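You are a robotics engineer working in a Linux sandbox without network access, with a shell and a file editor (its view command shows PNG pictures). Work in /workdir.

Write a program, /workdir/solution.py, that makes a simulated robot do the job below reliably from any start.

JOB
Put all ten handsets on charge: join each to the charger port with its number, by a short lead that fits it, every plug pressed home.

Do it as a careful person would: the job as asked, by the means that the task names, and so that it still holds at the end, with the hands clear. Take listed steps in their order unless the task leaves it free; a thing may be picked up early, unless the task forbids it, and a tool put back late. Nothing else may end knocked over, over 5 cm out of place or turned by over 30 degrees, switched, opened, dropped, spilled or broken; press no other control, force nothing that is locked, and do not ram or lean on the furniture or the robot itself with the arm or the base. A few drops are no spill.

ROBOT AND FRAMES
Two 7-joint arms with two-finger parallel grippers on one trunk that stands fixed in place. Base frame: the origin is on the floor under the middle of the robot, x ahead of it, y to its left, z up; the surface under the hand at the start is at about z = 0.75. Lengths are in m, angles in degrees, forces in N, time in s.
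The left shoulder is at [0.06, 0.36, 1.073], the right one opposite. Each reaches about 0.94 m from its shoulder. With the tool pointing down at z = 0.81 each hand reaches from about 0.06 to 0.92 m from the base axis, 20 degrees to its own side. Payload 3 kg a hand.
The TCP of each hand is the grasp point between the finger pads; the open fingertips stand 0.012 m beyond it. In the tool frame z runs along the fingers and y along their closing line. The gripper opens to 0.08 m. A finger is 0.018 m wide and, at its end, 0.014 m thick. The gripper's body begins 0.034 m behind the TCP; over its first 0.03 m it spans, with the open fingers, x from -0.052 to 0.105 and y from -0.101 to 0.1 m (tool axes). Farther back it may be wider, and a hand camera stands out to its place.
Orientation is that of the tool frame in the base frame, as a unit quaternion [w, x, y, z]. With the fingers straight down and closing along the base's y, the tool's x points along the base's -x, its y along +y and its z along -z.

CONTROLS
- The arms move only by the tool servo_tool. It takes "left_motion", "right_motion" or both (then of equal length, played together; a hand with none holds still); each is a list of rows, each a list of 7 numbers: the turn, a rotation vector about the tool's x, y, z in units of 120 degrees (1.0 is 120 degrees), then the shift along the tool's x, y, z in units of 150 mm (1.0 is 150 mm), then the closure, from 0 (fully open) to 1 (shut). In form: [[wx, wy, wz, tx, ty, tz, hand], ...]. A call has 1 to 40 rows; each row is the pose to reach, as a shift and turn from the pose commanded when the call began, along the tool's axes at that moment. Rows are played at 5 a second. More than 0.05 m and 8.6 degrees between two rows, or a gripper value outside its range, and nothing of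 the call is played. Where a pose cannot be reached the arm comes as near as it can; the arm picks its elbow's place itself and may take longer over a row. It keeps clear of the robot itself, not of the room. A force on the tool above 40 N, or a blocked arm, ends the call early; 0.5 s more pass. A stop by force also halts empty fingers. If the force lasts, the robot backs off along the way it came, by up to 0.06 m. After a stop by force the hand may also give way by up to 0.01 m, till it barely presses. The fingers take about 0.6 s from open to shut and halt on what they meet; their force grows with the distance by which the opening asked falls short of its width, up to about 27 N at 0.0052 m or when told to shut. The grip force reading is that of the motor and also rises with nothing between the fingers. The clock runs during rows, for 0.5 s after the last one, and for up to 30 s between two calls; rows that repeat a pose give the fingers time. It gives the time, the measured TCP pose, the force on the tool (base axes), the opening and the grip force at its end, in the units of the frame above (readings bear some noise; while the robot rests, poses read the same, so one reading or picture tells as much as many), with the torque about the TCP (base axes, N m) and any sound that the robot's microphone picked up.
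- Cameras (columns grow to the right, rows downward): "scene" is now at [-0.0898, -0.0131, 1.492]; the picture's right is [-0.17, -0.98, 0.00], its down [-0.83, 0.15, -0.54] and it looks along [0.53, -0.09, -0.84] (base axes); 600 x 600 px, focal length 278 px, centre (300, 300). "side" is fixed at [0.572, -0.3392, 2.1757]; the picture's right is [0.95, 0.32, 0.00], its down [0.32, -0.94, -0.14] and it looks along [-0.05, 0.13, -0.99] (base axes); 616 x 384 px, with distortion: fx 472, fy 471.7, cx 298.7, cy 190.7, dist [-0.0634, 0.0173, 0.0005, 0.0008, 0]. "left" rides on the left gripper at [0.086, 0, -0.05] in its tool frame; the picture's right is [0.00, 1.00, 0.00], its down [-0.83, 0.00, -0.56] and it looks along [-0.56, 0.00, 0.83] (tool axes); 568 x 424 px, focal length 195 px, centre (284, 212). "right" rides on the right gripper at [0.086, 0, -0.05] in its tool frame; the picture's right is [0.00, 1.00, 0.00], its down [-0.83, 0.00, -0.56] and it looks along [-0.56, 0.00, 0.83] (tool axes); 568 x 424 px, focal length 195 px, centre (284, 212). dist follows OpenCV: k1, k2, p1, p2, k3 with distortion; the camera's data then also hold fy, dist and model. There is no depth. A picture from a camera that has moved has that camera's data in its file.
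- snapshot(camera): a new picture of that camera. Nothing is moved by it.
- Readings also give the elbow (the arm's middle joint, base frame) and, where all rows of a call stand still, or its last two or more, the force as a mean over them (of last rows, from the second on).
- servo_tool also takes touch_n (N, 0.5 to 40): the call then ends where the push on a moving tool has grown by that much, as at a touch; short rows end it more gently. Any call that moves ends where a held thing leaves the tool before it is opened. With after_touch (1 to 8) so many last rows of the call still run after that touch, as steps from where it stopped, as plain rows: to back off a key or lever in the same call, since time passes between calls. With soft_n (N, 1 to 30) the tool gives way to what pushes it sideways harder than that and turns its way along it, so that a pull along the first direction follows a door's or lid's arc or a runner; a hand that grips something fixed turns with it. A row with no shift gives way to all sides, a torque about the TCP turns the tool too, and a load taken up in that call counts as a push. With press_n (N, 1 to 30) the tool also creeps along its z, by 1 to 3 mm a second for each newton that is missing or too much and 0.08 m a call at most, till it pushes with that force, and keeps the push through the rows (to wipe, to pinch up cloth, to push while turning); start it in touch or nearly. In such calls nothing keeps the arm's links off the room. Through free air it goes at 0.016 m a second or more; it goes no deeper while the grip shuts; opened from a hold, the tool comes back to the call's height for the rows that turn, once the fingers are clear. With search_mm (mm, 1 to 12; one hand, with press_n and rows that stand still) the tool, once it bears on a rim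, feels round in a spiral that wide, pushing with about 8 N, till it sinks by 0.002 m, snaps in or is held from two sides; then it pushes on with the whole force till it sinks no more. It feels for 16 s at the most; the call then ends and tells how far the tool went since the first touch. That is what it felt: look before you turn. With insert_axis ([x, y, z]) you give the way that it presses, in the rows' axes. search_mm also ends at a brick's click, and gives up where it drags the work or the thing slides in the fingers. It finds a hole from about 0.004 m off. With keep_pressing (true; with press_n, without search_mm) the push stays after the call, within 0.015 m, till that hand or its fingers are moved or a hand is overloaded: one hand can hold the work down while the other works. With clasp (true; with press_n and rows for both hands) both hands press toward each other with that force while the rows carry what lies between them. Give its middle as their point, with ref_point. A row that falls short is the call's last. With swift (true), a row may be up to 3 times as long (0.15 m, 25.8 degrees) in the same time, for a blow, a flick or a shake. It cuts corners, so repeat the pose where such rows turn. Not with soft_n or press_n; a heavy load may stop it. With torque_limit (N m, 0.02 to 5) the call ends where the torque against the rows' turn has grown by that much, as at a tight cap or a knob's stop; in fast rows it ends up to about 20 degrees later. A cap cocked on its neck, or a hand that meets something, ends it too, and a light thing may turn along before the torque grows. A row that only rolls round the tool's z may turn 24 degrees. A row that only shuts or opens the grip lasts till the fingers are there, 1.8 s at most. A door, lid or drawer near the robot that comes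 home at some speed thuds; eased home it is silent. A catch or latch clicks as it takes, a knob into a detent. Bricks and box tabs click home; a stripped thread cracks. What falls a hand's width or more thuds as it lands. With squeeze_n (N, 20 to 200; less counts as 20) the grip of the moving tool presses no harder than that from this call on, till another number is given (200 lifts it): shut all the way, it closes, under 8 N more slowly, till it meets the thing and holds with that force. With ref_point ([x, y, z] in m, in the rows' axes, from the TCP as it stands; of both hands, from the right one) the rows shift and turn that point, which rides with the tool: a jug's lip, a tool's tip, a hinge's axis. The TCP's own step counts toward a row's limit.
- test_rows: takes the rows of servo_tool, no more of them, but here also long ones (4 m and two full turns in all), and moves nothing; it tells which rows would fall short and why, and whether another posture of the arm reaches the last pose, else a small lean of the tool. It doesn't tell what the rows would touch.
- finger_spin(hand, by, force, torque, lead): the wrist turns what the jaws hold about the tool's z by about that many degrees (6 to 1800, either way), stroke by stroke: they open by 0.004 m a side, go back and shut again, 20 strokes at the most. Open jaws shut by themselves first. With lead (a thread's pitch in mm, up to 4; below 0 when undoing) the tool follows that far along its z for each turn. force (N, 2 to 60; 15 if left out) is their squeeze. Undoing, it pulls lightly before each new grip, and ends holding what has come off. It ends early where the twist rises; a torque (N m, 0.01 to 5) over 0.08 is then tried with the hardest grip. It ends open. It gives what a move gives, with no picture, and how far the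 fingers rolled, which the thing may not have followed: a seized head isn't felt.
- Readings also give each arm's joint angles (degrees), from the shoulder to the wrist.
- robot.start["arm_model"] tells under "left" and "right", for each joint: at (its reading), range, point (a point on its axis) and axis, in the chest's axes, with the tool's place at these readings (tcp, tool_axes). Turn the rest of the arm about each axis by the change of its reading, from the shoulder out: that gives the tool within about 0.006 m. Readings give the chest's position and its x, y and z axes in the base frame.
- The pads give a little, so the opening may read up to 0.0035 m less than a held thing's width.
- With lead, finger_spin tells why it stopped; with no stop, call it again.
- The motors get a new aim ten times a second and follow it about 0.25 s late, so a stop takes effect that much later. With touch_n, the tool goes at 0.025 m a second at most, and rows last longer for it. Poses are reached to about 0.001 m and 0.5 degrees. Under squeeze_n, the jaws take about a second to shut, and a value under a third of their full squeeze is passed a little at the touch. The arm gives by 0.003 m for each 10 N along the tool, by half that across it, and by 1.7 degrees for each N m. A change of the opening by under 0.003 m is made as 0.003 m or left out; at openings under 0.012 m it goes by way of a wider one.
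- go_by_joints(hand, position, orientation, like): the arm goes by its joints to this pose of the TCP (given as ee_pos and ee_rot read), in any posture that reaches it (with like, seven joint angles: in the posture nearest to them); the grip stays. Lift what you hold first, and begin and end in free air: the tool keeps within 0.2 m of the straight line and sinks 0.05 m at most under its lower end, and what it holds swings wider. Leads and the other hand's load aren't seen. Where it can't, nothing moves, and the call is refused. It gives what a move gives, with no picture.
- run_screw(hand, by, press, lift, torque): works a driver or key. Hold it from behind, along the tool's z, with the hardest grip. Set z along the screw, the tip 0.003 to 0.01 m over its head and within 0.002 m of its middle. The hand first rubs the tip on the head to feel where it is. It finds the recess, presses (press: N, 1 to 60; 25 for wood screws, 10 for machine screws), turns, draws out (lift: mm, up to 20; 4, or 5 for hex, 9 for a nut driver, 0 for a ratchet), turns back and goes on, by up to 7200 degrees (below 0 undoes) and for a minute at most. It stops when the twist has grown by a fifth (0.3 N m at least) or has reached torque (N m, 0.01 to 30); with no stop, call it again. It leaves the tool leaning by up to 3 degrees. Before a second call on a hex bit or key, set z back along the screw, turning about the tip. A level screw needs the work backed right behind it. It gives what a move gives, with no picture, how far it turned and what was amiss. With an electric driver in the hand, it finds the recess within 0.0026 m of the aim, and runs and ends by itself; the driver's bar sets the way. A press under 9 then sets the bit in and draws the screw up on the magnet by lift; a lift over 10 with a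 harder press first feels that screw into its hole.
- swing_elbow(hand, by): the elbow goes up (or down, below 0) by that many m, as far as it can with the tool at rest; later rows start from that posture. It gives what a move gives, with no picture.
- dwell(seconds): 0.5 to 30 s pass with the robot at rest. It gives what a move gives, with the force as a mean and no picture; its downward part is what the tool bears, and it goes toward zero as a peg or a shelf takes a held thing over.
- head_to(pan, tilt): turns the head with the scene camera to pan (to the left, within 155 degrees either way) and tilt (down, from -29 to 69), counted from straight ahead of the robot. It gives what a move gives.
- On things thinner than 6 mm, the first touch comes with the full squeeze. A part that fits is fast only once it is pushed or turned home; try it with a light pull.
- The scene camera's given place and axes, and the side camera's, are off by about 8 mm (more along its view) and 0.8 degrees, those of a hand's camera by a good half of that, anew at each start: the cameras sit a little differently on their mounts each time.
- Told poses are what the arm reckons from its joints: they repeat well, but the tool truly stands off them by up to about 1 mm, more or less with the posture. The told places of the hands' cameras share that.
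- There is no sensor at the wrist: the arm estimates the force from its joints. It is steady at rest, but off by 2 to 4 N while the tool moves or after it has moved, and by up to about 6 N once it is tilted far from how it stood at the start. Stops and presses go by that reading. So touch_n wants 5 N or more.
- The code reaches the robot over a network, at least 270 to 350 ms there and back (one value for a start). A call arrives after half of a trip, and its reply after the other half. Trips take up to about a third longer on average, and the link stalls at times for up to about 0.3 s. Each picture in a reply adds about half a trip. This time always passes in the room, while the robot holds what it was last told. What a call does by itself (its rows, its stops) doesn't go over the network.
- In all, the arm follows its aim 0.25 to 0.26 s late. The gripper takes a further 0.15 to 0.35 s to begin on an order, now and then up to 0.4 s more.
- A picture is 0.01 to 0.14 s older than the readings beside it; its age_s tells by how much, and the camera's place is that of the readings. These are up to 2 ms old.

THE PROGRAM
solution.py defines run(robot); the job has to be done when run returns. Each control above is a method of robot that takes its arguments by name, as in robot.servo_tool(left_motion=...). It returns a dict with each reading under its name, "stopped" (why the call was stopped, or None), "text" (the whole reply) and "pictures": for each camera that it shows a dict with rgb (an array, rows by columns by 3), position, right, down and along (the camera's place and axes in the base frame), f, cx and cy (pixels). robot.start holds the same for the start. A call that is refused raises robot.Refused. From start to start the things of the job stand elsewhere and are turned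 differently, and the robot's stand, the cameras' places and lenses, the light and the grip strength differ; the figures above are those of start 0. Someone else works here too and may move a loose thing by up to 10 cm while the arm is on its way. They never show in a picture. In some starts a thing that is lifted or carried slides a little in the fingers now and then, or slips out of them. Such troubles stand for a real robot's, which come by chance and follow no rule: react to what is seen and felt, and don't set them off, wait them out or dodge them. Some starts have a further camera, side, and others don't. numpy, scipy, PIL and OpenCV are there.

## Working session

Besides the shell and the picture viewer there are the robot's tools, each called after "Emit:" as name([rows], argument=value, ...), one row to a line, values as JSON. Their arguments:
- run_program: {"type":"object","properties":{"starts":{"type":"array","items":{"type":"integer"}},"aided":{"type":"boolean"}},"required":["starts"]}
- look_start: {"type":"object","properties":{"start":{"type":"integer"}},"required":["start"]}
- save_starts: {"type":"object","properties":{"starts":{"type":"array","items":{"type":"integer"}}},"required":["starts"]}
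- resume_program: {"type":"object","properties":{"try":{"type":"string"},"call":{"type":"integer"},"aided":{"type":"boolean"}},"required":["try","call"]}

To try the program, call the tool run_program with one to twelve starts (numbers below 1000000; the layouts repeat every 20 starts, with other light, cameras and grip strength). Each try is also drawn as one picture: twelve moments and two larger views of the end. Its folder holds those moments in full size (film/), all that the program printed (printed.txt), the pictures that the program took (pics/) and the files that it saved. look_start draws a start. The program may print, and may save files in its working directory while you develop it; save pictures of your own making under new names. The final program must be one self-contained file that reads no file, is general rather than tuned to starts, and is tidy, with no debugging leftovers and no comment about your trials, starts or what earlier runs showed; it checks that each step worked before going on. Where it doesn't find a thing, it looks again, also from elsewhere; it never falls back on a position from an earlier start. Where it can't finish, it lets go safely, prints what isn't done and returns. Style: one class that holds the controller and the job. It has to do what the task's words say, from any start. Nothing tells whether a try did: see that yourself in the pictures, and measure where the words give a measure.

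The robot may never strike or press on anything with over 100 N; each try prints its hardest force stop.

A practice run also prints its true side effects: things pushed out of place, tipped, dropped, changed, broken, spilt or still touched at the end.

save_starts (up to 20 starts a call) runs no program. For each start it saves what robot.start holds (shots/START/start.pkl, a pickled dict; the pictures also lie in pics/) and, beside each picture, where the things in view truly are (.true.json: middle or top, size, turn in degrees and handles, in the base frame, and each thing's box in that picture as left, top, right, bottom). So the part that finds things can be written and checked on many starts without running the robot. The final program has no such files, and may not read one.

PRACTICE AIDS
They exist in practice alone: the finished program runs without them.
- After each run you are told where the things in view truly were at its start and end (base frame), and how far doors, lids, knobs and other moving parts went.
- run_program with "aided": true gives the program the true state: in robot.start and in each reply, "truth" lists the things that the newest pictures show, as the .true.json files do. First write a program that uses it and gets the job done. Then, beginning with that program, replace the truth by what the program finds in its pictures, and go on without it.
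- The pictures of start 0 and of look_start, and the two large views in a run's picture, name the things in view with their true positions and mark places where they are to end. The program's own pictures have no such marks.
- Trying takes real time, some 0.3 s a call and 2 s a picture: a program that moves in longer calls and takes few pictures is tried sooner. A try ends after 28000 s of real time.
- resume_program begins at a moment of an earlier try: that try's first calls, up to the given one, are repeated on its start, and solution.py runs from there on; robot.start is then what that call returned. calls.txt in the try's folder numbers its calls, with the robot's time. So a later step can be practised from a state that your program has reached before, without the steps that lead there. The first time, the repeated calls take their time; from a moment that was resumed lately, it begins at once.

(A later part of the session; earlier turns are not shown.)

View /workdir/tmp/m.png

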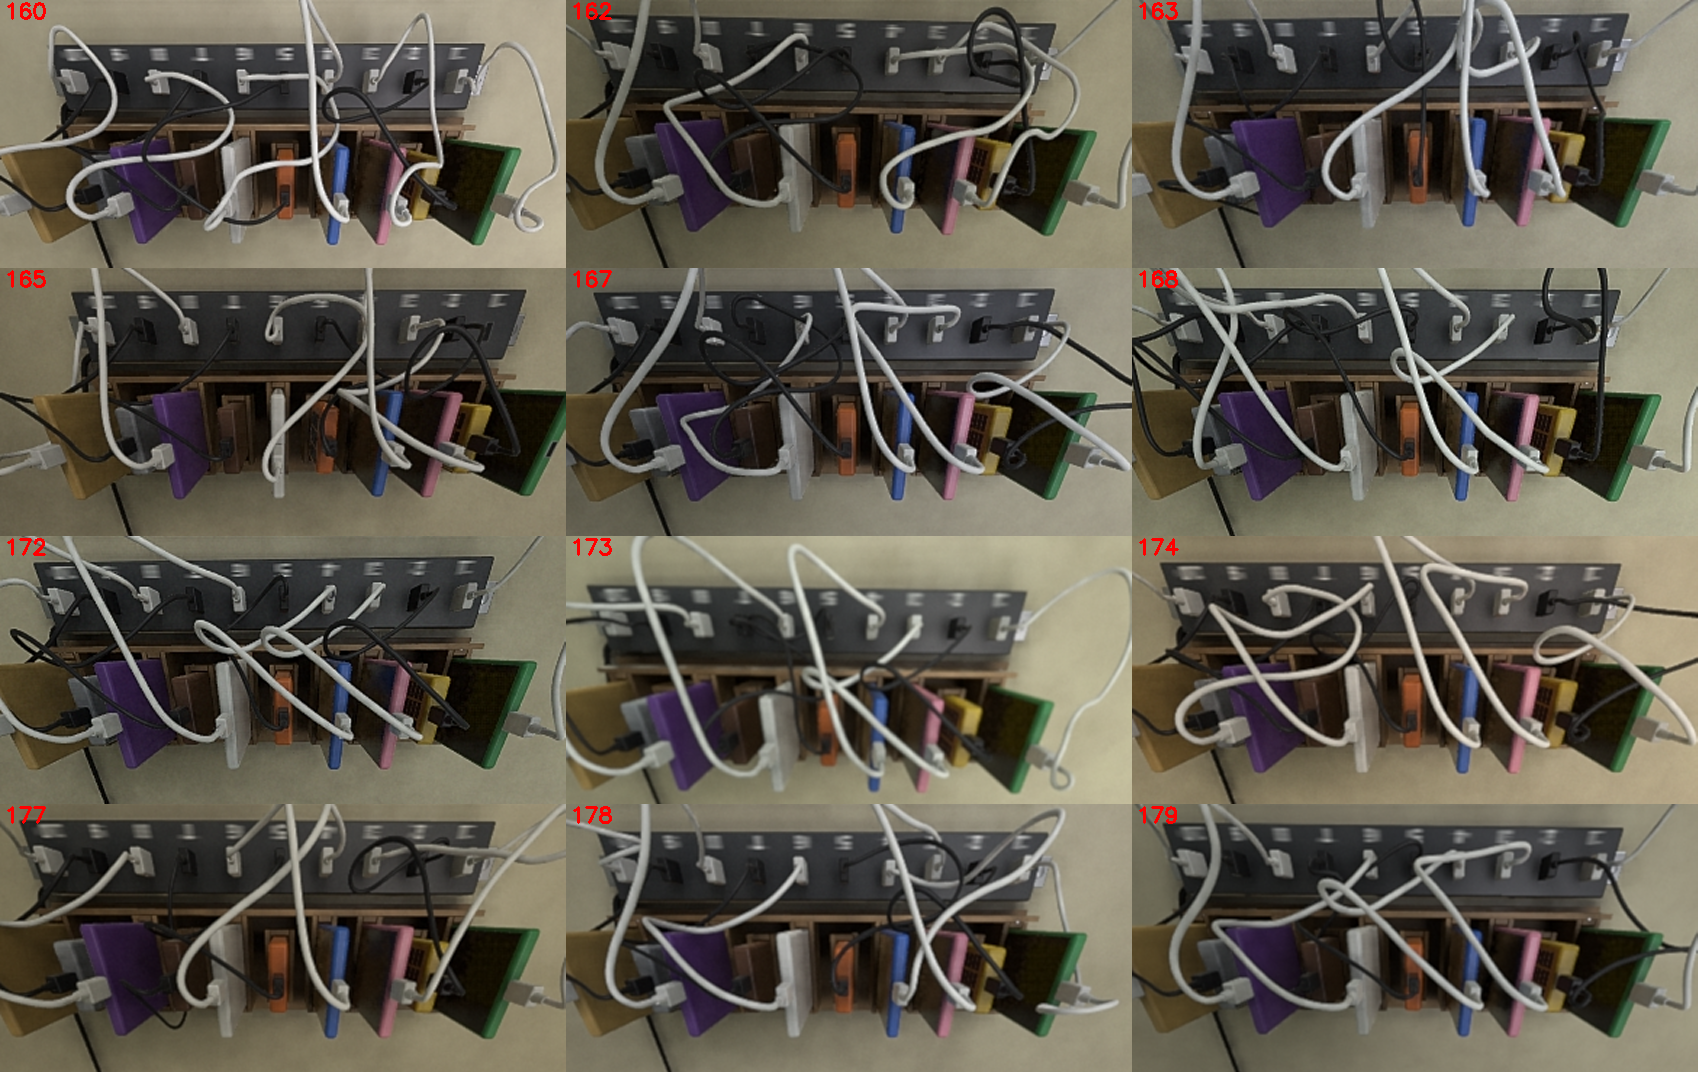

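```bash
cd /workdir; cat src/e_job.py | sed -n 1,330p
```

```text
    # ------------------------------------------------------------ finding and taking plugs

    def plugs_in(self, view, low, high, shapes, least=0.6):
        """The plugs that a view shows on the bench between two corners (u, v)."""
        corners = np.array([self.place(u, v, 0) for u in (low[0], high[0]) for v in (low[1], high[1])])
        plan = plan_view(view, corners.min(0), corners.max(0), TABLE + 0.004, 0.001)
        points = self.local(plan.points.reshape(-1, 3))
        bench = ((points[:, :2] > [FRONT, RIGHT + 0.006]) & (points[:, :2] < [BACK - 0.006, LEFT])).all(1)
        bench &= ~hidden(self.local(view.p), points, np.vstack([STATION, STANDING_PLUGS]))
        plan.seen &= bench.reshape(plan.seen.shape)
        if plan.seen.mean() < 0.05:
            return []
        mark_leads(plan)
        plugs = [plug for plug in find_plugs(plan, shapes, min(least, 0.5)) if plug.score > least + 0.09 * plug.on_edge]
        for plug in plugs:
            points = covered(plug)
            u, v, _ = self.local(points).T
            plug.covered = points[(u < 0.01) | (abs(v - CORD) > 0.008)]
        return plugs

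    def scan(self, zone, search=0):
        """Look at a zone of the bench; each further search looks from somewhere else, and takes poorer matches."""
        hand, (u, v, z), lean, low, high = ZONES[zone]
        eye = self.place(u + (0, 0.02, -0.02)[search], v + (0, -0.06, 0.06)[search], z)
        self.opening[hand] = PINCH
        self.travel(hand, self.within_reach(hand, camera_pose(eye, 180, lean)))
        self.loose[zone] = self.plugs_in(self.look(hand), low, high, shapes_of(COLOURS), 0.6 - 0.07 * search)
        self.changed.discard(zone)
        return self.loose[zone]

    def others(self, plug):
        """The known plugs of other leads than this one's."""
        return [other for plugs in self.loose.values() for other in plugs if not one_lead(plug, other)]

    def disturb(self, points):
        """Note that leads near these points may have been moved."""
        spots = self.local(points)[:, :2]
        self.changed |= {zone for zone, (*_, low, high) in ZONES.items()
                         if ((spots > np.array(low) - 0.02) & (spots < np.array(high) + 0.02)).all(1).any()}

    def forget(self, plug):
        """Note that a plug's lead is taken from where it lay."""
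        ends = [plug] + [end for plugs in self.loose.values() for end in plugs if one_lead(plug, end)]
        self.loose = {zone: [p for p in plugs if all(np.linalg.norm(p.middle - end.middle) > 0.01 for end in ends)]
                      for zone, plugs in self.loose.items()}
        self.disturb(course(plug))

    def look_closely(self, hand, plug, grip):
        """Bring the hand over a grip and find its plug anew from there, if that shows from there."""
        self.tried.append((plug, grip.pose))
        self.opening[hand] = PINCH
        self.travel(hand, raised(grip.pose, 0.075))
        self.tried[-1] = plug, None
        view, spot = self.look(hand), self.local(plug.middle)[:2]
        plugs = self.plugs_in(view, spot - 0.16, spot + 0.16, shapes_of([plug.colour]), min(0.5, plug.score - 0.1))
        plugs = [p for p in plugs if np.linalg.norm(p.middle - plug.middle) < 0.015]
        ends = plug.middle + np.outer([-0.03, 0.025], heading(plug.yaw))
        if not plugs and sample(view.clear, project(view, ends)).all():
            raise Setback('the plug is not where it was seen')
        return plugs[0] if plugs and plugs[0].score > 0.6 else plug

    def standing_plugs(self):
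        """Boxes round the plugs that are in their ports and sockets."""
        boxes = [[[-0.01, slot.v - 0.006, 0], [0.01, slot.v + 0.006, 0.82]] for slot in self.slots if slot.ends_in]
        boxes += [[[0.068, slot.v - 0.006, 0], [0.086, slot.v + 0.006, slot.socket[2] + 0.033]]
                  for slot in self.slots if slot.ends_in == 2]
        return np.reshape(boxes, (-1, 2, 3))

    def strain(self, hand, pose):
        """0 for a pose that the arm takes with ease, more near a joint's end, a wall or the station, infinite
        where it can't take it."""
        found = posture(self.arms[hand], pose)
        if found is None or gap(self.local(found.wrist[None]), WALLS) < 0.075:
            return np.inf
        q, limits = found.angles, self.arms[hand].limits
        spare = np.minimum(q - limits[:, 0], limits[:, 1] - q) - [0, 0, 0, 5, 0, 0, 0]
        spare = min(spare.min(), q[3] - 22, 300 * self.elbow_room(found.elbow))
        room = gap(self.local(found.forearm), np.vstack([STATION, self.standing_plugs()])) - FOREARM_RADIUS
        return np.inf if spare < 3 or room < 0 else max(0, 12 - spare) / 10 + max(0, 0.02 - room) / 0.012

    def crowding(self, pose, opening=PINCH):
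        """0 where a hand has room, more near the station or a finished lead, infinite where it would strike."""
        p, R = pose
        body, fingers = (self.local(p + points @ R.T) for points in (HAND_POINTS, finger_points(opening)))
        fixed = np.vstack([STATION, WALLS])
        room = gap(body, fixed)
        if body[:, 2].min() < TABLE + 0.01 or room < 0.005 or gap(fingers, fixed) < 0.003:
            return np.inf
        if gap(body, self.standing_plugs()) < 0.003:
            return np.inf
        loops = [[[-0.012, slot.v - 0.03, 0], [0.09, slot.v + 0.03, 0.98]] for slot in self.slots if slot.ends_in == 2]
        return max(0, 0.018 - room) / 0.006 + max(0, 0.025 - gap(body, np.reshape(loops, (-1, 2, 3)))) / 0.02

    def trouble(self, hand, pose, top, opening=PINCH):
        """How awkward it is to bring a hand straight down to pose from the height top; infinite where it can't."""
        cost = self.crowding(pose, opening)
        return cost + (cost < np.inf and max(self.strain(hand, at_height(pose, z)) for z in (pose[0][2], 0.87, top)))

    def misses(self, plug):
        return sum(np.linalg.norm(plug.middle - other.middle) < 0.015 for other, _ in self.tried)

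    def misgiving(self, plug, grip):
        """The cost of what lies under the fingers, and of having tried this grip before."""
        p, R = grip.pose
        return clutter(plug.plan, grip) + 3 * sum(np.linalg.norm(p - pose[0]) < 0.008 and angle_between(R, pose[1]) < 7
                                                  for _, pose in self.tried if pose)

    def plan_pick(self, hand, plug, top):
        """The grip that a plug can be passed on from (the front of its body, camera ahead): (cost, grip)."""
        options = []
        for skew in (0, -12, 12, -24, 24):
            point = plug.face + heading(plug.yaw + skew) * GRIP_AHEAD
            grip = pinch_at(point, plug.yaw, PLUGS[plug.kind][1] / 2, skew=skew)
            options.append((abs(skew) / 12 + self.misgiving(plug, grip) + self.trouble(hand, grip.pose, top), grip))
        return min(options, key=lambda option: option[0])

    def plan_pinch(self, hands, plug, toward=0, length=0.22, near=None):
        """The cheapest of all grips on a plug or on this length of its cable, to lay it down pointing toward the
        left (1) or right (-1): (cost, hand, grip). Only upright fingers hold a cable."""
        skews, leans = [0, -20, 20, -40, 40], [0, -12, 10, 18, -28]
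        options = [((skew / 28) ** 2 + abs(lean) / 25 + lift / 0.002,
                    pinch_at(plug.middle, plug.yaw, PLUGS[plug.kind][1] / 2, side, skew, lean, lift))
                   for side, skew, lean, lift in grid([0, 180], skews + [-52, 52, -62, 62], leans, [0, 0.003])
                   if not lift or abs(lean) < 15 and plug.kind != 'white']
        options += [(4 + len(self.tried) + 0.05 * i + (skew / 28) ** 2 + abs(lean) / 5,
                     pinch_at(np.r_[plug.cable[i, :2], 0], plug.cable[i, 2] + 180, 0.0035, side, skew, lean))
                    for i in range(3, min(len(plug.cable) - 2, int(length / CABLE_STEP)), 2)
                    for side, skew, lean in grid([0, 180], skews + [-55, 55, -69, 69], [0, -10, 10])]
        if near:
            options = [(cost + angle_between(near.pose[1], grip.pose[1]) / 45, grip) for cost, grip in options]
        best = np.inf, None, None
        for cost, grip in sorted(options, key=lambda option: option[0]):
            if cost >= best[0]:
                break
            cost += self.misgiving(plug, grip)
            for hand in hands:
                # Each wrist lays a lead down best with its camera toward its own side.
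                total = cost + 1.5 * (SIDE[hand] * toward * heading(grip.side)[0] < 0)
                total += 0.3 * (SIDE[hand] * self.local(grip.pose[0])[1] < 0)
                if total < best[0]:
                    total += self.trouble(hand, grip.pose, CARRY, grip.opening)
                    best = min(best, (total, hand, grip), key=lambda option: option[0])
        return best

    def pinch(self, hand, plug, grip):
        """Lower the hand to a grip on the bench, and shut it."""
        pose = grip.pose
        self.tried[-1] = plug, pose
        self.opening[hand] = grip.opening
        way = route(self.arms[hand], self.pose(hand), [], raised(pose, 0.075))
        if len(way) > 4:        # a long turn down here would sweep through the finished leads
            self.travel(hand, way[-1])
            way = []
        self.move({hand: way + [(*raised(pose, 0.02), 0.025)]})
        self.move({hand: [(*raised(pose, 0.003), 0.004), (*pose, 0.002)]}, touch_n=14)
        if np.linalg.norm(self.pose(hand)[0] - pose[0]) > 0.004:
            raise Setback('the fingers did not get down to the bench')
        if self.grip(hand, 0) < 0.0004:
            raise Setback('the fingers shut on nothing')

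    def grasp(self, plug, toward, length=0.22):
        """Take hold of a plug or its cable in any way; gives the hand and its grip."""
        cost, hand, grip = self.plan_pinch(HANDS, plug, toward, length)
        if grip:
            seen = self.look_closely(hand, plug, grip)
            new_cost, _, new_grip = self.plan_pinch([hand], seen, toward, length, grip)
            if new_cost < cost + 3 or np.linalg.norm(seen.middle - plug.middle) > 0.004:
                plug, grip = seen, new_grip
        if grip is None:
            raise Setback('the lead cannot be reached as it lies')
        self.pinch(hand, plug, grip)
        return hand, grip

    def pick(self, hand, plug, top):
        """Take a plug by the front of its body, ready to be passed on; False where a close look shows no room."""
        kind = plug.kind
        plug = self.look_closely(hand, plug, self.plan_pick(hand, plug, top)[1])
        cost, grip = self.plan_pick(hand, plug, top)
        if cost > 8:
            return False
        self.pinch(hand, plug, grip)
        (p, R), width = self.pose(hand), self.width(hand)
        _, broad, thick, *_ = PLUGS[kind]
        rolled = max(0, width + PAD_GIVE - broad)       # onto its corners, a plug is wider and stands higher
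        height = thick + 2.4 * rolled if by_edges(kind, width) else broad
        face = np.array([R[:, 0] @ (plug.face - p), 0, p[2] - TABLE - height / 2])
        self.held[hand] = Thing(kind=kind, face=face, along=X, width=width)
        askew = kind == 'wide' and thick + 0.0005 < width < broad - 0.002
        if askew or not holds(kind, width):
            raise Setback('the plug does not lie squarely in the fingers')
        return True

    def check_hold(self, hand):
        if abs(self.width(hand) - self.held[hand].width) > 0.0015:
            raise Setback('the plug has slipped')

    # ------------------------------------------------------------ carrying leads

    def drawing_way(self, hand):
        """The rising way that draws a lead out from under another, as far as the arm can follow it: beside the
        station outward and forward, before it toward the middle."""
        p, R = self.pose(hand)
        u, v, z = self.local(p)
        lane = np.sign(v) * np.clip(abs(v), 0.31, 0.38)
        if u > 0.03 or u > -0.06 and abs(v) > 0.22:
            corners = np.array([(u, v), (u, lane), (min(u, -0.04), lane)])
        else:
            corners = np.array([(u, v), (STRIP, 0.8 * v), (STRIP, -v)])
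        gone = np.r_[0, np.cumsum(np.linalg.norm(np.diff(corners, axis=0), axis=1))]
        poses = [(self.place(*(np.interp(s, gone, column) for column in corners.T), z + 0.035 + 0.9 * s), R)
                 for s in np.arange(0.03, 0.28, 0.03)]
        return list(takewhile(lambda pose: self.strain(hand, pose) < 0.8, poses))

    def tangled(self, plug):
        """Whether another lead may lie across this one. Lifted on the spot, it would take that one along."""
        return (len(plug.cable) * CABLE_STEP < 0.1 or len(plug.covered) > 0
                or any(other.colour == plug.colour and contact(plug, other) for other in self.others(plug)))

    def carry_to_front(self, hand, pose, tangled=False):
        """Lift a lead and bring it round the station to a pose in front. Another may come along and drop there."""
        arm = self.arms[hand]
        self.changed.add('front')
        way = [(*raised(self.pose(hand), 0.035), 0.015), *(self.drawing_way(hand) if tangled else [])]
        u, v, _ = self.local(way[-1][0])
        start, via = at_height(way[-1], CARRY), []
        if u > -0.06:
            aside = max(np.sign(v) * max(abs(v), 0.29), RIGHT + 0.14)
            start, via = (self.place(min(u, BACK - 0.14), aside, CARRY), start[1]), [self.place(-0.09, aside, CARRY)]
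        way.append((*at_height(way[-1], max(way[-1][0][2], 0.99)), 0.035))

        def arched(near):       # the arm folds up too tightly unless it passes high before its own shoulder
            arch = min(0.41 - np.linalg.norm((near[0] - arm.points[0])[:2]), np.linalg.norm(near[0] - pose[0]))
            return raised(near, np.clip(arch, 0, 0.08))

        way.append((*arched(start), 0.04))
        turned_first = start[0], tool(tilt_and_yaw(arm, pose)[3])
        turn, rest = np.diff([tilt_and_yaw(arm, near)[3] for near in (start, turned_first, pose)])
        if SIDE[hand] * start[0][1] > 0.25 and abs(turn) > 60 and abs(rest) < 1:
            self.move({hand: way})      # a long turn before the shoulder would swing the elbow out to the wall
            way, start = [], turned_first
            self.swing_to(hand, arched(start))
        self.move({hand: way + [(*arched(near), 0.04) for near in route(arm, start, via, pose, 0.028)]})
        self.raise_elbow(hand)

    def plan_laying(self, hand, grip, spots, lying, rise, picker=None):
        """Where a hand begins and ends laying a lead down: at the cheapest of the spots (cost, point, heading) that
        is clear of the points lying there and that the picker can get at, from so far over and beside it."""
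        options = [(cost + max(0, 0.06 - distances(point[None], lying)[0]) / 0.01 + abs(lean - grip.lean) / 30,
                    point, yaw, lean) for cost, point, yaw in spots for lean in sorted({0, grip.lean})]
        best = np.inf, None, None
        for cost, point, yaw, lean in sorted(options, key=lambda option: option[0]):
            if cost >= best[0]:
                break
            end = raised(pinch_pose(point, yaw + grip.side, lean), 0.002 + grip.lift + 0.00035 * abs(lean - grip.lean))
            start = min(((end[0] + rise, tool(yaw + grip.side + turn, lean)) for turn in (0, -25, 25)),
                        key=lambda pose: self.strain(hand, pose))
            cost += self.trouble(hand, end, 0.8) + self.strain(hand, start)
            cost += min(3, self.strain(hand, (end[0] + rise / 2, end[1])))
            if picker:
                cost += min(8, self.trouble(picker, pinch_pose(point + heading(yaw) * 0.02, yaw, 0), CARRY))
            best = min(best, (cost, start, end), key=lambda option: option[0])
        if best[1] is None:
            raise Setback('there is no place to lay the lead')
        return best[1:]

    def lay_down(self, hand, end):
        self.move({hand: route(self.arms[hand], self.pose(hand), [], raised(end, 0.02), 0.03)})
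        with suppress(Setback):     # the lead may meet the bench early
            self.move({hand: [(*end, 0.005)]}, touch_n=14)
        self.grip(hand, self.width(hand) + 0.013)

    def plan_drag(self, hand, pose, plug, lying):
        """The shift that draws a lead along the bench to where there is room at its plug, keeping it clear of the
        points lying there, of the station and of the bench's edge."""
        def cost(shift):
            swept = np.vstack([course(plug)[::2] + shift * share for share in (0.4, 0.7, 1, 1)])
            u, v, z = self.local(swept).T
            return (max(0, gap(self.local(plug.middle[None] + shift), ROOMY)) / 0.02 + np.linalg.norm(shift) / 0.15
                    + min(3, (distances(swept, lying) < 0.015).sum() / 8) + 8 * (gap(np.c_[u, v, z], STATION) < 0.004)
                    + max(0, FRONT + 0.03 - u.min(), v.max() - LEFT) / 0.008)

        def trouble(shift):
            poses = [(pose[0] + shift * share, pose[1]) for share in (0.25, 0.5, 0.75, 1)]
            return max(self.crowding(p, 0.016) for p in poses) / 2 + 2 * max(self.strain(hand, p) for p in poses[1::2])

        shifts = grid(np.arange(-0.2, 0.16, 0.025), np.arange(-0.2, 0.21, 0.025), [0])
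        _, best = cheapest([(cost(shift), shift) for shift in shifts if 0.045 < np.linalg.norm(shift) < 0.22], trouble)
        if best is None:
            raise Setback('there is no room to draw the lead out')
        return best[0]

    def fetch(self, plug, picker):
        """Bring a lead to the front of the station and lay it along the charger, the wide plug toward the picker's
        side. A lead that is held by its cable, or by a plug's corners, is just drawn some way along the bench."""
        wide = plug.kind == 'wide'
        toward = SIDE[picker] if wide else -np.sign(self.local(plug.middle)[1])
        hand, grip = self.grasp(plug, toward)
        lying, tangled = np.vstack([np.zeros((0, 3)), *map(course, self.others(plug))]), self.tangled(plug)
        self.forget(plug)
        if not 0.0045 < self.width(hand) < 0.019:
            p, R = raised(self.pose(hand), 0.02)
            shift = self.plan_drag(hand, (p, R), plug, lying)
            self.move({hand: [(p, R, 0.01), (p + shift, R, 0.025), (p + shift - Z * 0.012, R)]}, strict=False)
            self.grip(hand, self.width(hand) + 0.014)
            point = plug.middle + shift
            self.disturb(course(plug) + shift)
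        else:
            spots = [(abs(turn) / 50 + abs(v - toward * (0.05 if wide else 0.15)) / 0.3,
                      self.place(-0.125, v, 0), self.yaw + toward * (95 + turn))
                     for v, turn in grid(np.arange(-0.17, 0.3, 0.025), [0, 20, -25]) if v - toward * 0.3 < LEFT]
            rise = self.place(0.025, -toward * 0.2, CARRY - 0.045 - TABLE) - self.origin
            start, end = self.plan_laying(hand, grip, spots, lying, rise, wide and picker)
            self.carry_to_front(hand, start, tangled)
            self.lay_down(hand, end)
            far_end = end[0] - heading(self.yaw + 90) * toward * 0.25
            point = self.place(STRIP, 0.1, 0) if wide else far_end
            self.disturb(np.array([end[0], far_end]))
        spot = self.local(point)[:2]
        self.scan(min(ZONES, key=lambda zone: np.linalg.norm(spot - np.mean(ZONES[zone][3:], 0))))

    def topple(self, plug):
        """A folded lead can stand on edge, one strand over the other, so that every grip takes both. Brush across it
        toward the back, at a height that passes over a lead that lies flat."""
        point, across = course(plug)[:14][-1], heading(plug.yaw % 180 - 90)
        options = [(hand, [raised(pinch_pose(point + across * s, SIDE[hand] * yaw, 0), 0.013) for s in (-0.03, 0.035)])
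                   for hand in HANDS for yaw in range(0, 271, 45)]
        cost, hand, (start, end) = min(((sum(self.trouble(hand, pose, CARRY, 0) for pose in way), hand, way)
                                        for hand, way in options), key=lambda option: option[0])
        self.tried.append((plug, None))
```

View /workdir/runs/065_start178/film.png

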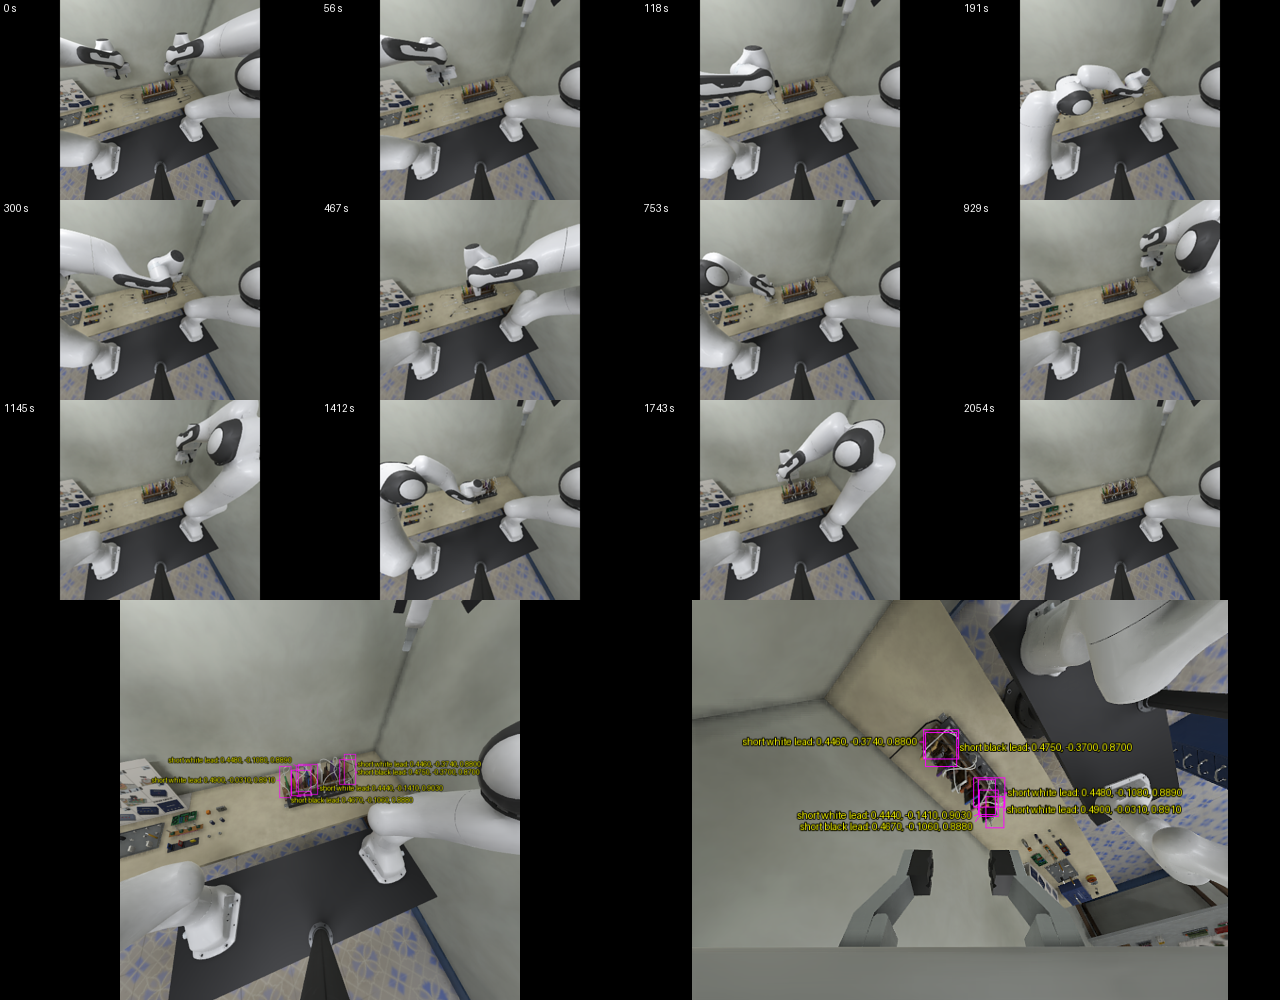

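```bash
cd /workdir; cat src/e_job.py | sed -n 330,760p
```

```text
        self.tried.append((plug, None))
        if cost < 6:
            self.opening[hand] = 0
            self.travel(hand, raised(start, 0.06))
            self.disturb(course(plug))
            self.move({hand: [(*start, 0.01), (*end, 0.005), (*raised(end, 0.06), 0.01)]}, touch_n=14)

    def take_lead(self, hand, colour):
        """End with the wide plug of a lead of this colour in the hand; gives whether that lay tangled.
        On edge, the two plugs of a lead look much alike, so such a plug is first laid down anew."""
        for fetches in range(8):
            plug = self.choose_plug(colour)
            if plug.on_edge and len(self.tried) % 3 == 1:
                self.topple(plug)
                continue
            ready = plug.kind == 'wide' and (fetches > 1 or not plug.on_edge)
            if ready and self.plan_pick(hand, plug, CARRY)[0] < 3 + 0.5 * fetches and self.pick(hand, plug, CARRY):
                tangled = self.tangled(plug)
                self.forget(plug)
                return tangled
            self.fetch(plug, hand)
        raise Setback('no lead could be laid ready')

    def rank(self, plug):
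        """Leads are taken from the front to the back: sooner where they lie in the way of the work or on top of a
        black lead, which is wanted early, and later where they lie under another or were tried in vain."""
        ends = [end for plugs in self.loose.values() for end in plugs if one_lead(plug, end)]
        u, v, _ = self.local(np.vstack([course(end) for end in (plug, *ends)])).T
        before, beside = ((u < -0.02) & (v > -0.11) & (v < 0.17)).any(), u[1] < -0.02 and v[1] > 0
        on_black = any(other.colour == 'black' and (distances(other.covered, course(plug)) < 0.005).any()
                       for other in self.others(plug))
        unready = plug.kind != 'wide' or plug.on_edge
        small_ones = sum(other.kind != 'wide' for other, _ in self.tried)
        return (u[1] - max(0.7 * before, 0.15 * beside, 0.3 * on_black) + 0.5 * (len(plug.covered) > 0)
                + (0.25 if before else 0.8) * unready + 0.3 * max(0, self.misses(plug) - 1)
                + 0.9 * small_ones * (plug.kind != 'wide') + 3 * max(0, 0.65 - plug.score))

    def choose_plug(self, colour):
        """A plug of this colour that a hand can get at, from a fresh look."""
        for search in range(3):
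            for _ in range(len(ZONES) + 1):
                seen = [(self.rank(plug), zone, plug) for zone, plugs in self.loose.items() for plug in plugs
                        if plug.colour == colour]
                seen += [(0.3 if zone in self.loose and zone != 'front' else -1, zone, None)
                         for zone in ZONES if zone in self.changed]
                for _, zone, plug in sorted(seen, key=lambda entry: entry[0]):
                    if zone in self.changed:
                        self.scan(zone, search)
                        break
                    if self.plan_pinch(HANDS, plug)[0] < 15 + 5 * search:
                        return plug
                else:
                    break
            self.loose, self.changed = {}, set(ZONES)
        raise Setback(f'no loose {colour} lead was found')

    # ------------------------------------------------------------ plugging in

    def plan_meeting(self, giver, options):
        """The giver's pose for the cheapest of the options (cost, place, heading and downward slope of its plug)."""
        held, taker, best = self.held[giver], OTHER[giver], (np.inf, None)
        for cost, point, yaw, slope in sorted(options, key=lambda option: option[0]):
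            if cost >= best[0]:
                break
            R = tool(yaw, slope)
            pose = point - R @ held.face, R
            (waiting, S, _), *_, (p, _, _) = taking_way(pose, held)
            for hand, near in ((taker, (p, S)), (taker, (waiting, S)), (giver, pose)):
                cost += self.crowding(near) + 3 * self.strain(hand, near) if cost < best[0] else 0
            if held.kind != 'wide' and cost < best[0]:
                cost += max(self.crowding(turned((p, S), p, S[:, 2], turn)) for turn in (30, 50, 70, 90))
            best = min(best, (cost, pose), key=lambda option: option[0])
        if best[1] is None:
            raise Setback('the hands have no room to meet')
        return best[1]

    def shut_squarely(self, hand, held):
        """Shut the fingers on the flats of a small plug that the other hand holds. The first grip is across that
        hand's, which trues a plug that was picked up aslant. Where it is too wide, it tells how to turn the next."""
        p, R = self.pose(hand)
        turns, openings = [0, 90], [held.width]
        for _ in range(4):
            if len(turns) > 2:
                self.grip(hand, PINCH)
            self.move({hand: [turned((p, R), p, R[:, 2], turns[-1])]})
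            openings.append(self.grip(hand, 0))
            if by_flats(held.kind, openings[-1]) or not holds(held.kind, openings[-1]):
                break
            turns.append(flats_at(held.kind, turns, openings))
        return openings[-1]

    def hand_over(self, giver):
        """Pass the plug to the other hand, whose fingers then lie along it."""
        taker, held = OTHER[giver], self.held[giver]
        self.check_hold(giver)
        way = taking_way(self.pose(giver), held)
        self.opening[taker] = PINCH
        self.swing_to(taker, self.within_reach(taker, at_height(way[0], max(way[0][0][2], HIGH))))
        self.move({taker: way[:-1]})
        self.move({taker: way[-1:]}, touch_n=10)
        self.check_hold(giver)
        width = self.grip(taker, 0) if held.kind == 'wide' else self.shut_squarely(taker, held)
        if not holds(held.kind, width) or held.kind != 'black' and by_edges(held.kind, width):
            self.grip(taker, PINCH)
            self.move({taker: way[::-1]}, strict=False)
            raise Setback('the plug was not taken over')
        (p, R), (q, S) = self.pose(giver), self.pose(taker)
        self.held[taker] = Thing(kind=held.kind, face=S.T @ (p + R @ held.face - q) * [1, 0, 1],
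                                 along=unit(S.T @ R[:, 0] * [1, 0, 1]), width=width)
        self.held[giver], self.tried = None, []
        self.part_hands(giver, taker)

    def part_hands(self, giver, taker):
        """Take the giver away from the plug. Rolled round a small plug, the taker's body hangs over it, so the taker
        gives way: the farther, the less the giver could."""
        (p, R), (q, S) = self.pose(giver), self.pose(taker)
        self.grip(giver, PINCH)
        away = p + R @ [0.025, 0, -0.06], R
        self.move({giver: [(p + R @ [0.015, 0, -0.01], R, 0.015), away]}, strict=False)
        if self.held[taker].kind != 'wide':
            room = 0.05 + np.linalg.norm(self.pose(giver)[0] - away[0])
            self.move({taker: [(q - heading(self.yaw + 90) * room, S, 0.025)]}, strict=False)
        self.move({giver: [at_height(away, max(away[0][2] + 0.08, HIGH))]}, strict=False)
        self.swing_to(giver, parking_pose(giver))
        self.check_hold(taker)

    def press(self, hand, poses, **how):
        """Press the held plug straight down through these poses; gives how far a search let it sink, and whether
        that came to an end by itself."""
        reply = self.call('servo_tool', **{hand + '_motion': [self.row(hand, *pose) for pose in poses]},
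                          insert_axis=(-self.pose(hand)[1][2]).tolist(), **how)
        if not reply['stopped']:        # the hand's aim still lies below it, by as much as the arm gave
            self.move({hand: [raised(self.pose(hand), 0.0004 * self.state[hand + '_force'][2])]})
        went = re.search(r'first touch.*\[.*,(.*)\]', reply['text'])
        return -float(went.group(1)) if went else 0.0, bool(reply['stopped'])

    def press_home(self, hand, hole):
        """Feel the held plug into the hole under it and press it till it snaps. One that jams on the way has slipped
        round between the pads: where the hole was felt tells how far, and it is rocked about that lean. A search
        that runs out may have crept in unnoticed. Where no hole is felt, the next attempt allows for another slip."""
        held, snaps, yaw = self.held[hand], self.heard['snap'], self.yaw + 180
        tip, guesses = PLUGS[held.kind][3], list(SLIPS)
        for attempt in range(len(SLIPS)):
            slip = guesses.pop(0)
            self.check_hold(hand)
            seated = upright(held, hole, yaw, slip)
            self.move({hand: [(*raised(seated, tip + 0.008), 0.006)]})
            sunk, noticed = self.press(hand, [self.pose(hand)] * 10, press_n=10 if attempt else 20, search_mm=5)
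            p, R = self.pose(hand) if noticed else at_height(seated, self.pose(hand)[0][2])
            off = seated[0] - p
            if self.heard['snap'] == snaps and sunk > 0.0015 and off[2] < 0.007 and abs(off @ R[:, 1]) < 0.0045:
                felt = np.clip(np.degrees(off @ heading(yaw) / TIP_LEVER), -14, 14)
                leans = np.r_[0, felt / 2, felt + 6 * np.sin(np.linspace(0, 2 * np.pi, 13))]
                self.move({hand: [(p, R, 0.003)]})
                self.press(hand, [turned((p, R), hole, R[:, 1], -lean) for lean in leans], press_n=22)
                if abs(felt) > 4:
                    guesses.insert(0, slip + felt)
            if self.heard['snap'] > snaps:
                return
            self.move({hand: [(*at_height(self.pose(hand), seated[0][2] + tip + 0.012), 0.005)]})
        raise Setback('the plug did not go home')

    def ease_off(self, hand, way):
        """Follow a way in short steps until a cable is felt to hold the hand back; gives whether none did."""
        pulls = []
        for pose in self.trace(hand, [(p, R, 0.008) for p, R, *_ in way]):
            self.move({hand: [pose]}, strict=False)
            pulls.append((0.6 * heading(self.yaw) - 0.8 * Z) @ self.state[hand + '_force'])
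            if pulls[-1] > np.mean(pulls[:3]) + 3:
                return False
        return True

    def lifting_way(self, hand, p, R, length):
        """The way on which fingers that are ajar leave a seated plug."""
        up = -R[:, 2]
        clear = min([(p + up * length, R), (p + Z * length, R)], key=lambda pose: self.strain(hand, pose) > 0.6)
        return [(p + up * 0.003, R, 0.01), (p + up * 0.04, R, 0.012), (*clear, 0.03)]

    def leave_port(self, hand, slot):
        """Let go of a wide plug. A finished lead near it may lie round the block on the gripper's back, and would be
        torn out on the way up: where the hand feels it, it goes back down and slips out to the front or the side."""
        self.held[hand] = None
        self.grip(hand, AJAR)
        p, R = self.pose(hand)
        way = self.lifting_way(hand, p, R, 0.11)
        if all(other.ends_in < 2 or abs(other.number - slot.number) > 2 for other in self.slots):
            self.move({hand: way}, strict=False)
        elif not self.ease_off(hand, way[1:]):
            for u, v, z in ((-0.07, 0, 0.006), (-0.04, -0.07, 0.025), (-0.04, 0.07, 0.025), (-0.1, 0, 0.006)):
                aside = p + self.place(u, v, z) - self.origin, tool(self.yaw + 180, 10)
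                self.move({hand: [(p + Z * 0.025, R, 0.01), (p + Z * z, R, 0.006)]}, strict=False)
                if self.ease_off(hand, [aside]) and self.ease_off(hand, [raised(aside, 0.11 - z)]):
                    return

    def leave_socket(self, hand):
        """Let go of a small plug, draw the fingers back from its cable, and lift them away. A cable that runs round
        behind a finger would catch on its pad and pull the plug out: part way up, the fingers feel for one between
        them, and if it is there they go back down and draw the other way."""
        self.held[hand] = None
        self.grip(hand, AJAR)
        (p, R), way = self.pose(hand), []
        for back in (0.016, -0.022, 0.028):
            low, middle, top = self.lifting_way(hand, p - R[:, 0] * back, R, 0.14)
            self.move({hand: way + [low, middle]}, strict=False)
            caught, way = self.grip(hand, 0) > 0.0004, [low]
            self.grip(hand, AJAR)
            if not caught:
                break
        self.move({hand: [top]}, strict=False)

    def trailing_way(self, hand, slot, held, u=-0.09):
        """The poses by which a hand trails its lead along the bench, from u, and brings the wide plug over a port."""
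        way = [min((upright(held, self.place(du, slot.v + dv, z), self.yaw + 180, slip) for slip in (0, -10, -20)),
                   key=lambda pose: self.strain(hand, pose))
               for du, dv, z in ((u, 0.16, 1.03), (u / 2 - 0.02, 0.085, 0.925), (-0.04, 0.01, 0.82))]
        return way + [upright(held, slot.port + Z * 0.02, self.yaw + 180)]

    def taker(self, slot):
        """The hand that brings a wide plug to this slot's port: the left one, unless that is a strain on it."""
        def effort(hand):
            way = [min(3, self.strain(hand, pose)) for pose in self.trailing_way(hand, slot, wide_hold())]
            return 2 * self.strain(hand, upright(wide_hold(), slot.port, self.yaw + 180)) + np.mean(way)

        return min(HANDS, key=lambda hand: effort(hand) + 0.3 * (hand == 'right'))

    def seat_wide(self, hand, slot, u=-0.09):
        """Trail the held lead along the bench, from u, and press its wide plug into the port."""
        start, *trail, over = self.trailing_way(hand, slot, self.held[hand], u)
        self.move({hand: route(self.arms[hand], self.pose(hand), [], start, 0.03)})
        self.raise_elbow(hand)
        self.move({hand: [(*pose, 0.025) for pose in trail] + [(*over, 0.015)]})
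        self.press_home(hand, slot.port)
        slot.ends_in, slot.grip = 1, self.held[hand].width
        self.leave_port(hand, slot)

    def plug_in_wide(self, slot):
        giver = OTHER[self.taker(slot)]
        tangled, side = self.take_lead(giver, slot.colour), SIDE[giver]
        options = [(abs(u + 0.1) / 0.03 + abs(y) / 0.05, self.place(u, 0, CARRY - 0.03) * [1, 0, 1] + Y * side * y,
                    side * 90, 45) for u, y in grid([-0.125, -0.1, -0.075], [0.06, 0.03, 0, -0.03])]
        self.carry_to_front(giver, self.plan_meeting(giver, options), tangled)
        self.hand_over(giver)
        self.seat_wide(OTHER[giver], slot)

    def lay_anew(self, slot, u):
        """Pull the wide plug out again and put it back, so that the lead's free end comes to lie elsewhere.
        It takes a deep grip, or the pull draws the plug out of the fingers. These come from the front: from above
        they would fold the cable down into the grip."""
        hand, held = self.taker(slot), wide_hold(0.005)
        p, R = upright(held, slot.port, self.yaw + 180)
        before = p - heading(self.yaw) * 0.045 + Z * 0.003
        self.opening[hand] = 0.024
        self.travel(hand, self.within_reach(hand, (before + Z * 0.12, R)))
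        self.move({hand: [(before, R, 0.02)]}, strict=False)
        self.move({hand: [(p, R, 0.005)]}, touch_n=14)
        held.width = self.grip(hand, 0)
        if not PLUGS['wide'][2] - 0.0016 < held.width < slot.grip + 0.0004:
            slot.ends_in = int(held.width > 0.0004)
            self.leave_port(hand, slot)
            raise Setback('the wide plug was not caught cleanly')
        pops = self.heard['pop']
        with suppress(Setback):
            self.move({hand: [(p + Z * 0.03, R, 0.004)]})
        if self.heard['pop'] == pops:
            self.leave_port(hand, slot)
            raise Setback('the wide plug did not come out')
        slot.ends_in, self.heard['pop'], self.held[hand], self.tried = 0, pops, held, []
        start, middle, *_ = self.trailing_way(hand, slot, held, u)
        self.move({hand: [(*middle, 0.012), (*raised(start, 0.06), 0.03)]})
        self.seat_wide(hand, slot, u)

    def lay_out(self, slot, plug):
        """Move the free end of a lead in its port to a clear spot where it can be picked up. Drawn nearly taut,
        the cable loses its kinks."""
        marked = plug.plan.points[::3, ::3][plug.plan.marks[::3, ::3, 2] > 0.7]
        lying = marked[distances(marked, course(plug)) > 0.012]
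        hand, grip = self.grasp(plug, 1, 0.04)
        reach = 0.225 - np.linalg.norm((grip.pose[0] - plug.middle)[:2])
        spots = [(abs(u + 0.115) / 0.05 + (reach - np.hypot(u, v)) / 0.06 + abs(yaw - 105) / 50,
                  self.place(u, slot.v + v, 0), self.yaw + yaw)
                 for u, v, yaw in grid([-0.15, -0.125, -0.1, -0.075], [0.04, 0.08, 0.12, 0.15, 0.18], [85, 105, 130])
                 if np.hypot(u, v) < reach]
        start, end = self.plan_laying(hand, grip, spots, lying, Z * 0.05, 'left')
        lifted = raised(self.pose(hand), 0.05)
        self.move({hand: [(*lifted, 0.015)] + route(self.arms[hand], lifted, [], start, 0.025)})
        self.lay_down(hand, end)

    def doubt(self, slot, plug, wide_plugs):
        """What speaks against a small plug being the free end of the lead in this slot's port: its cable doesn't end
        there, it lay there before, or its cable runs along or even up to a loose wide plug's."""
        cable = course(plug)
        shifts = [np.linalg.norm(plug.middle - before.middle) for plugs in self.loose.values() for before in plugs
                  if before.colour == plug.colour and abs(wound(plug.yaw - before.yaw)) < 30]
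        joined = any(distances(one.middle[None], course(other))[0] < 0.015
                     for wide in wide_plugs for one, other in ((plug, wide), (wide, plug))
                     if np.linalg.norm(plug.middle - wide.middle) > 0.03)
        return (distances(slot.port[None], cable[-1:])[0] + 0.15 * (min(shifts, default=1) < 0.02) + 0.2 * joined
                + 0.1 * any(contact(plug, wide) > 0.05 for wide in wide_plugs)
                + 0.1 * ((plug.face - slot.port) @ heading(plug.yaw) < 0))

    def find_free_end(self, slot):
        """The small plug of the lead in this slot's port, or None. Other leads may lie about there."""
        shapes = [(slot.colour, False, slot.colour), (slot.colour, True, slot.colour), ('wide', False, slot.colour)]
        for u, v in ((-0.12, 0.1), (-0.12, -0.03), (-0.1, 0.2)):
            self.opening['left'] = PINCH
            self.travel('left', self.within_reach('left', camera_pose(self.place(u, slot.v + v, 1.03), 180, -20)))
            seen = self.plugs_in(self.look('left'), (FRONT, slot.v - 0.25), (0.05, slot.v + 0.3), shapes)
            ends = [(self.doubt(slot, plug, [other for other in seen if other.kind == 'wide']), plug) for plug in seen
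                    if plug.kind != 'wide' and np.linalg.norm(plug.face - slot.port) < 0.29]
            ends = [(doubt - 0.3 * plug.score, plug) for doubt, plug in ends if doubt < 0.25]
            if ends:
                return min(ends, key=lambda end: end[0])[1]
        return None

    def take_free_end(self, slot):
        for u in (None, None, -0.115, None, -0.065, None):
            plug = self.find_free_end(slot)
            if plug and not 15 < (plug.yaw - self.yaw) % 360 < 245:     # turning it round would sweep the station
                plug = None
            ready = plug and self.plan_pick('left', plug, 0.9)[0] + 3 * self.misses(plug) < 6
            if ready and self.pick('left', plug, 0.9):
                return
            if plug and u is None and self.misses(plug) < 2 and self.plan_pinch(HANDS, plug, 1, 0.04)[0] < 18:
                self.lay_out(slot, plug)
            else:
                self.lay_anew(slot, u or -0.09)
        raise Setback('the free end does not come to lie within reach')

    def meetings_near(self, slot):
        """Where a lead that is held by its port may change hands, with slack and its cable in line."""
        options = []
        for u, v, z, yaw, slope in grid([-0.12, -0.09, -0.06], [0.07, 0.1], [0.88, 0.91, 0.94],
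                                        [90, 105, 120, 135], [45, 60]):
            span = np.linalg.norm([u, v, z - PORT_Z - 0.032] - tool(yaw, slope)[:, 0] * 0.032)
            askew = abs(np.degrees(np.arctan2(v, u)) - yaw)
            if span < 0.185:
                cost = span / 0.03 + askew / 40 + slope / 30
                options.append((cost, self.place(u, slot.v + v, z), self.yaw + yaw, slope))
        return options

    def plug_in_small(self, slot):
        self.take_free_end(slot)
        start = raised(self.pose('left'), 0.04)
        meeting = self.plan_meeting('left', self.meetings_near(slot))
        self.move({'left': [(*start, 0.015)] + route(self.arms['left'], start, [], meeting, 0.03)})
        self.hand_over('left')
        arm, held = self.arms['right'], self.held['right']
        over = upright(held, self.place(-0.02, slot.v + 0.03, 0.945), self.yaw + 200)
        end = upright(held, np.r_[slot.socket[:2], 0.935], self.yaw + 180)
        self.move({'right': route(arm, self.pose('right'), [], over, 0.03) + route(arm, over, [], end, 0.03)})
        self.press_home('right', slot.socket)
        slot.ends_in = 2
        self.leave_socket('right')

    # ------------------------------------------------------------ the job

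    def set_down(self, hand, slot):
        """Lay what the hand holds on the bench in front of the charger. A plug that points along the fingers is let
        go aslant, with the cable hanging from the lower side: it could catch on a finger otherwise."""
        arm, held, side = self.arms[hand], self.held[hand], SIDE[hand]
        passed_on = held and held.along[2] > 0.5
        toward = -side if passed_on else side
        if slot.ends_in:
            point = self.place(-0.125, min(slot.v + 0.17, 0.25), 0)
        else:
            point = self.place(STRIP, 0, 0) * X + Y * toward * 0.05
        ends = ([(point + Z * 0.82, tool(side * yaw, lean)) for lean in (45, 30, 15) for yaw in (90, 65)] if passed_on
                else [raised(pinch_pose(point, side * yaw, 0), 0.004) for yaw in (100, 130)])
        end = min(ends, key=lambda pose: self.strain(hand, pose))
        top = raised(end, 0.05) if slot.ends_in else at_height((end[0] - Y * toward * 0.18, end[1]), CARRY - 0.02)
        if passed_on or slot.ends_in:
            start = raised(self.pose(hand), 0.03)
            u, v, z = self.local(start[0])
            via = [self.place(-0.07, v + 0.04, max(z, 0.9))] if u > -0.04 else []
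            self.move({hand: [(*start, 0.01)] + route(arm, start, via, top, 0.025)}, strict=False)
        else:
            self.carry_to_front(hand, top)
        self.lay_down(hand, end)
        self.grip(hand, OPEN if passed_on else PINCH)

    def recover(self, slot):
        """After a setback: put down what is held, and take both hands out of the way."""
        for hand in sorted(HANDS, key=lambda hand: self.held[hand] is not None):
            with suppress(Setback):
                if self.opening[hand] == 0 and self.width(hand) > 0.001 and self.pose(hand)[0][2] > TABLE + 0.03:
                    if self.held[hand] or not self.held[OTHER[hand]]:
                        self.set_down(hand, slot)
            self.held[hand] = None
            with suppress(Setback):
                self.grip(hand, max(self.opening[hand], AJAR))
                p, R = self.pose(hand)
                if p[2] < 1.3:
                    self.move({hand: [(p - R[:, 2] * 0.09, R, 0.02)]}, strict=False)
            with suppress(Setback):
                self.park(hand)
        self.changed = set(ZONES)

    def barest_hole(self):
        """Of the holes that were filled, the one that looks most like an empty one: (how much, slot, end).
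        A hole shows as dark only from straight above."""
        holes = []
        for slot in self.slots[::-1]:
            if slot.ends_in and not slot.hanging:
                hand = 'left' if slot.v > 0 else 'right'
                pose = at_height(camera_pose(self.place(0.035, slot.v, 0), 180, 0), HIGH)
                self.opening[hand] = PINCH
                self.travel(hand, self.within_reach(hand, pose))
                view, ends = self.look(hand), ((slot.port, 'wide'), (slot.socket, slot.colour))[:slot.ends_in]
                holes += [(score, slot, end) for end, (point, kind) in enumerate(ends)
                          for _, score in sight_hole([view], point, kind, 0.003)]
        return max(holes, key=lambda hole: hole[0], default=(0, None, 0))

    def inspect(self):
        """A plug was heard to pop out: see which one. A wide plug that hangs from its handset is out of reach."""
        bareness, slot, end = self.barest_hole()
        self.heard['pop'] -= 1
        if bareness < 0.25:
            self.doubts.append('A plug was heard to come out, but no empty hole was seen.')
        elif end == slot.ends_in - 1:
            slot.ends_in = end
        else:
            slot.hanging = True

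    def order(self):
        """From the right, but each handset after the lower ones near it: its plug would be in the hand's way."""
        waiting, order = self.slots[::-1], []
        while waiting:
            order.append(next(slot for slot in waiting if not any(
                abs(other.number - slot.number) <= 2 and other.socket[2] < slot.socket[2] - 0.01 for other in waiting)))
            waiting = [slot for slot in waiting if slot is not order[-1]]
        return order
```

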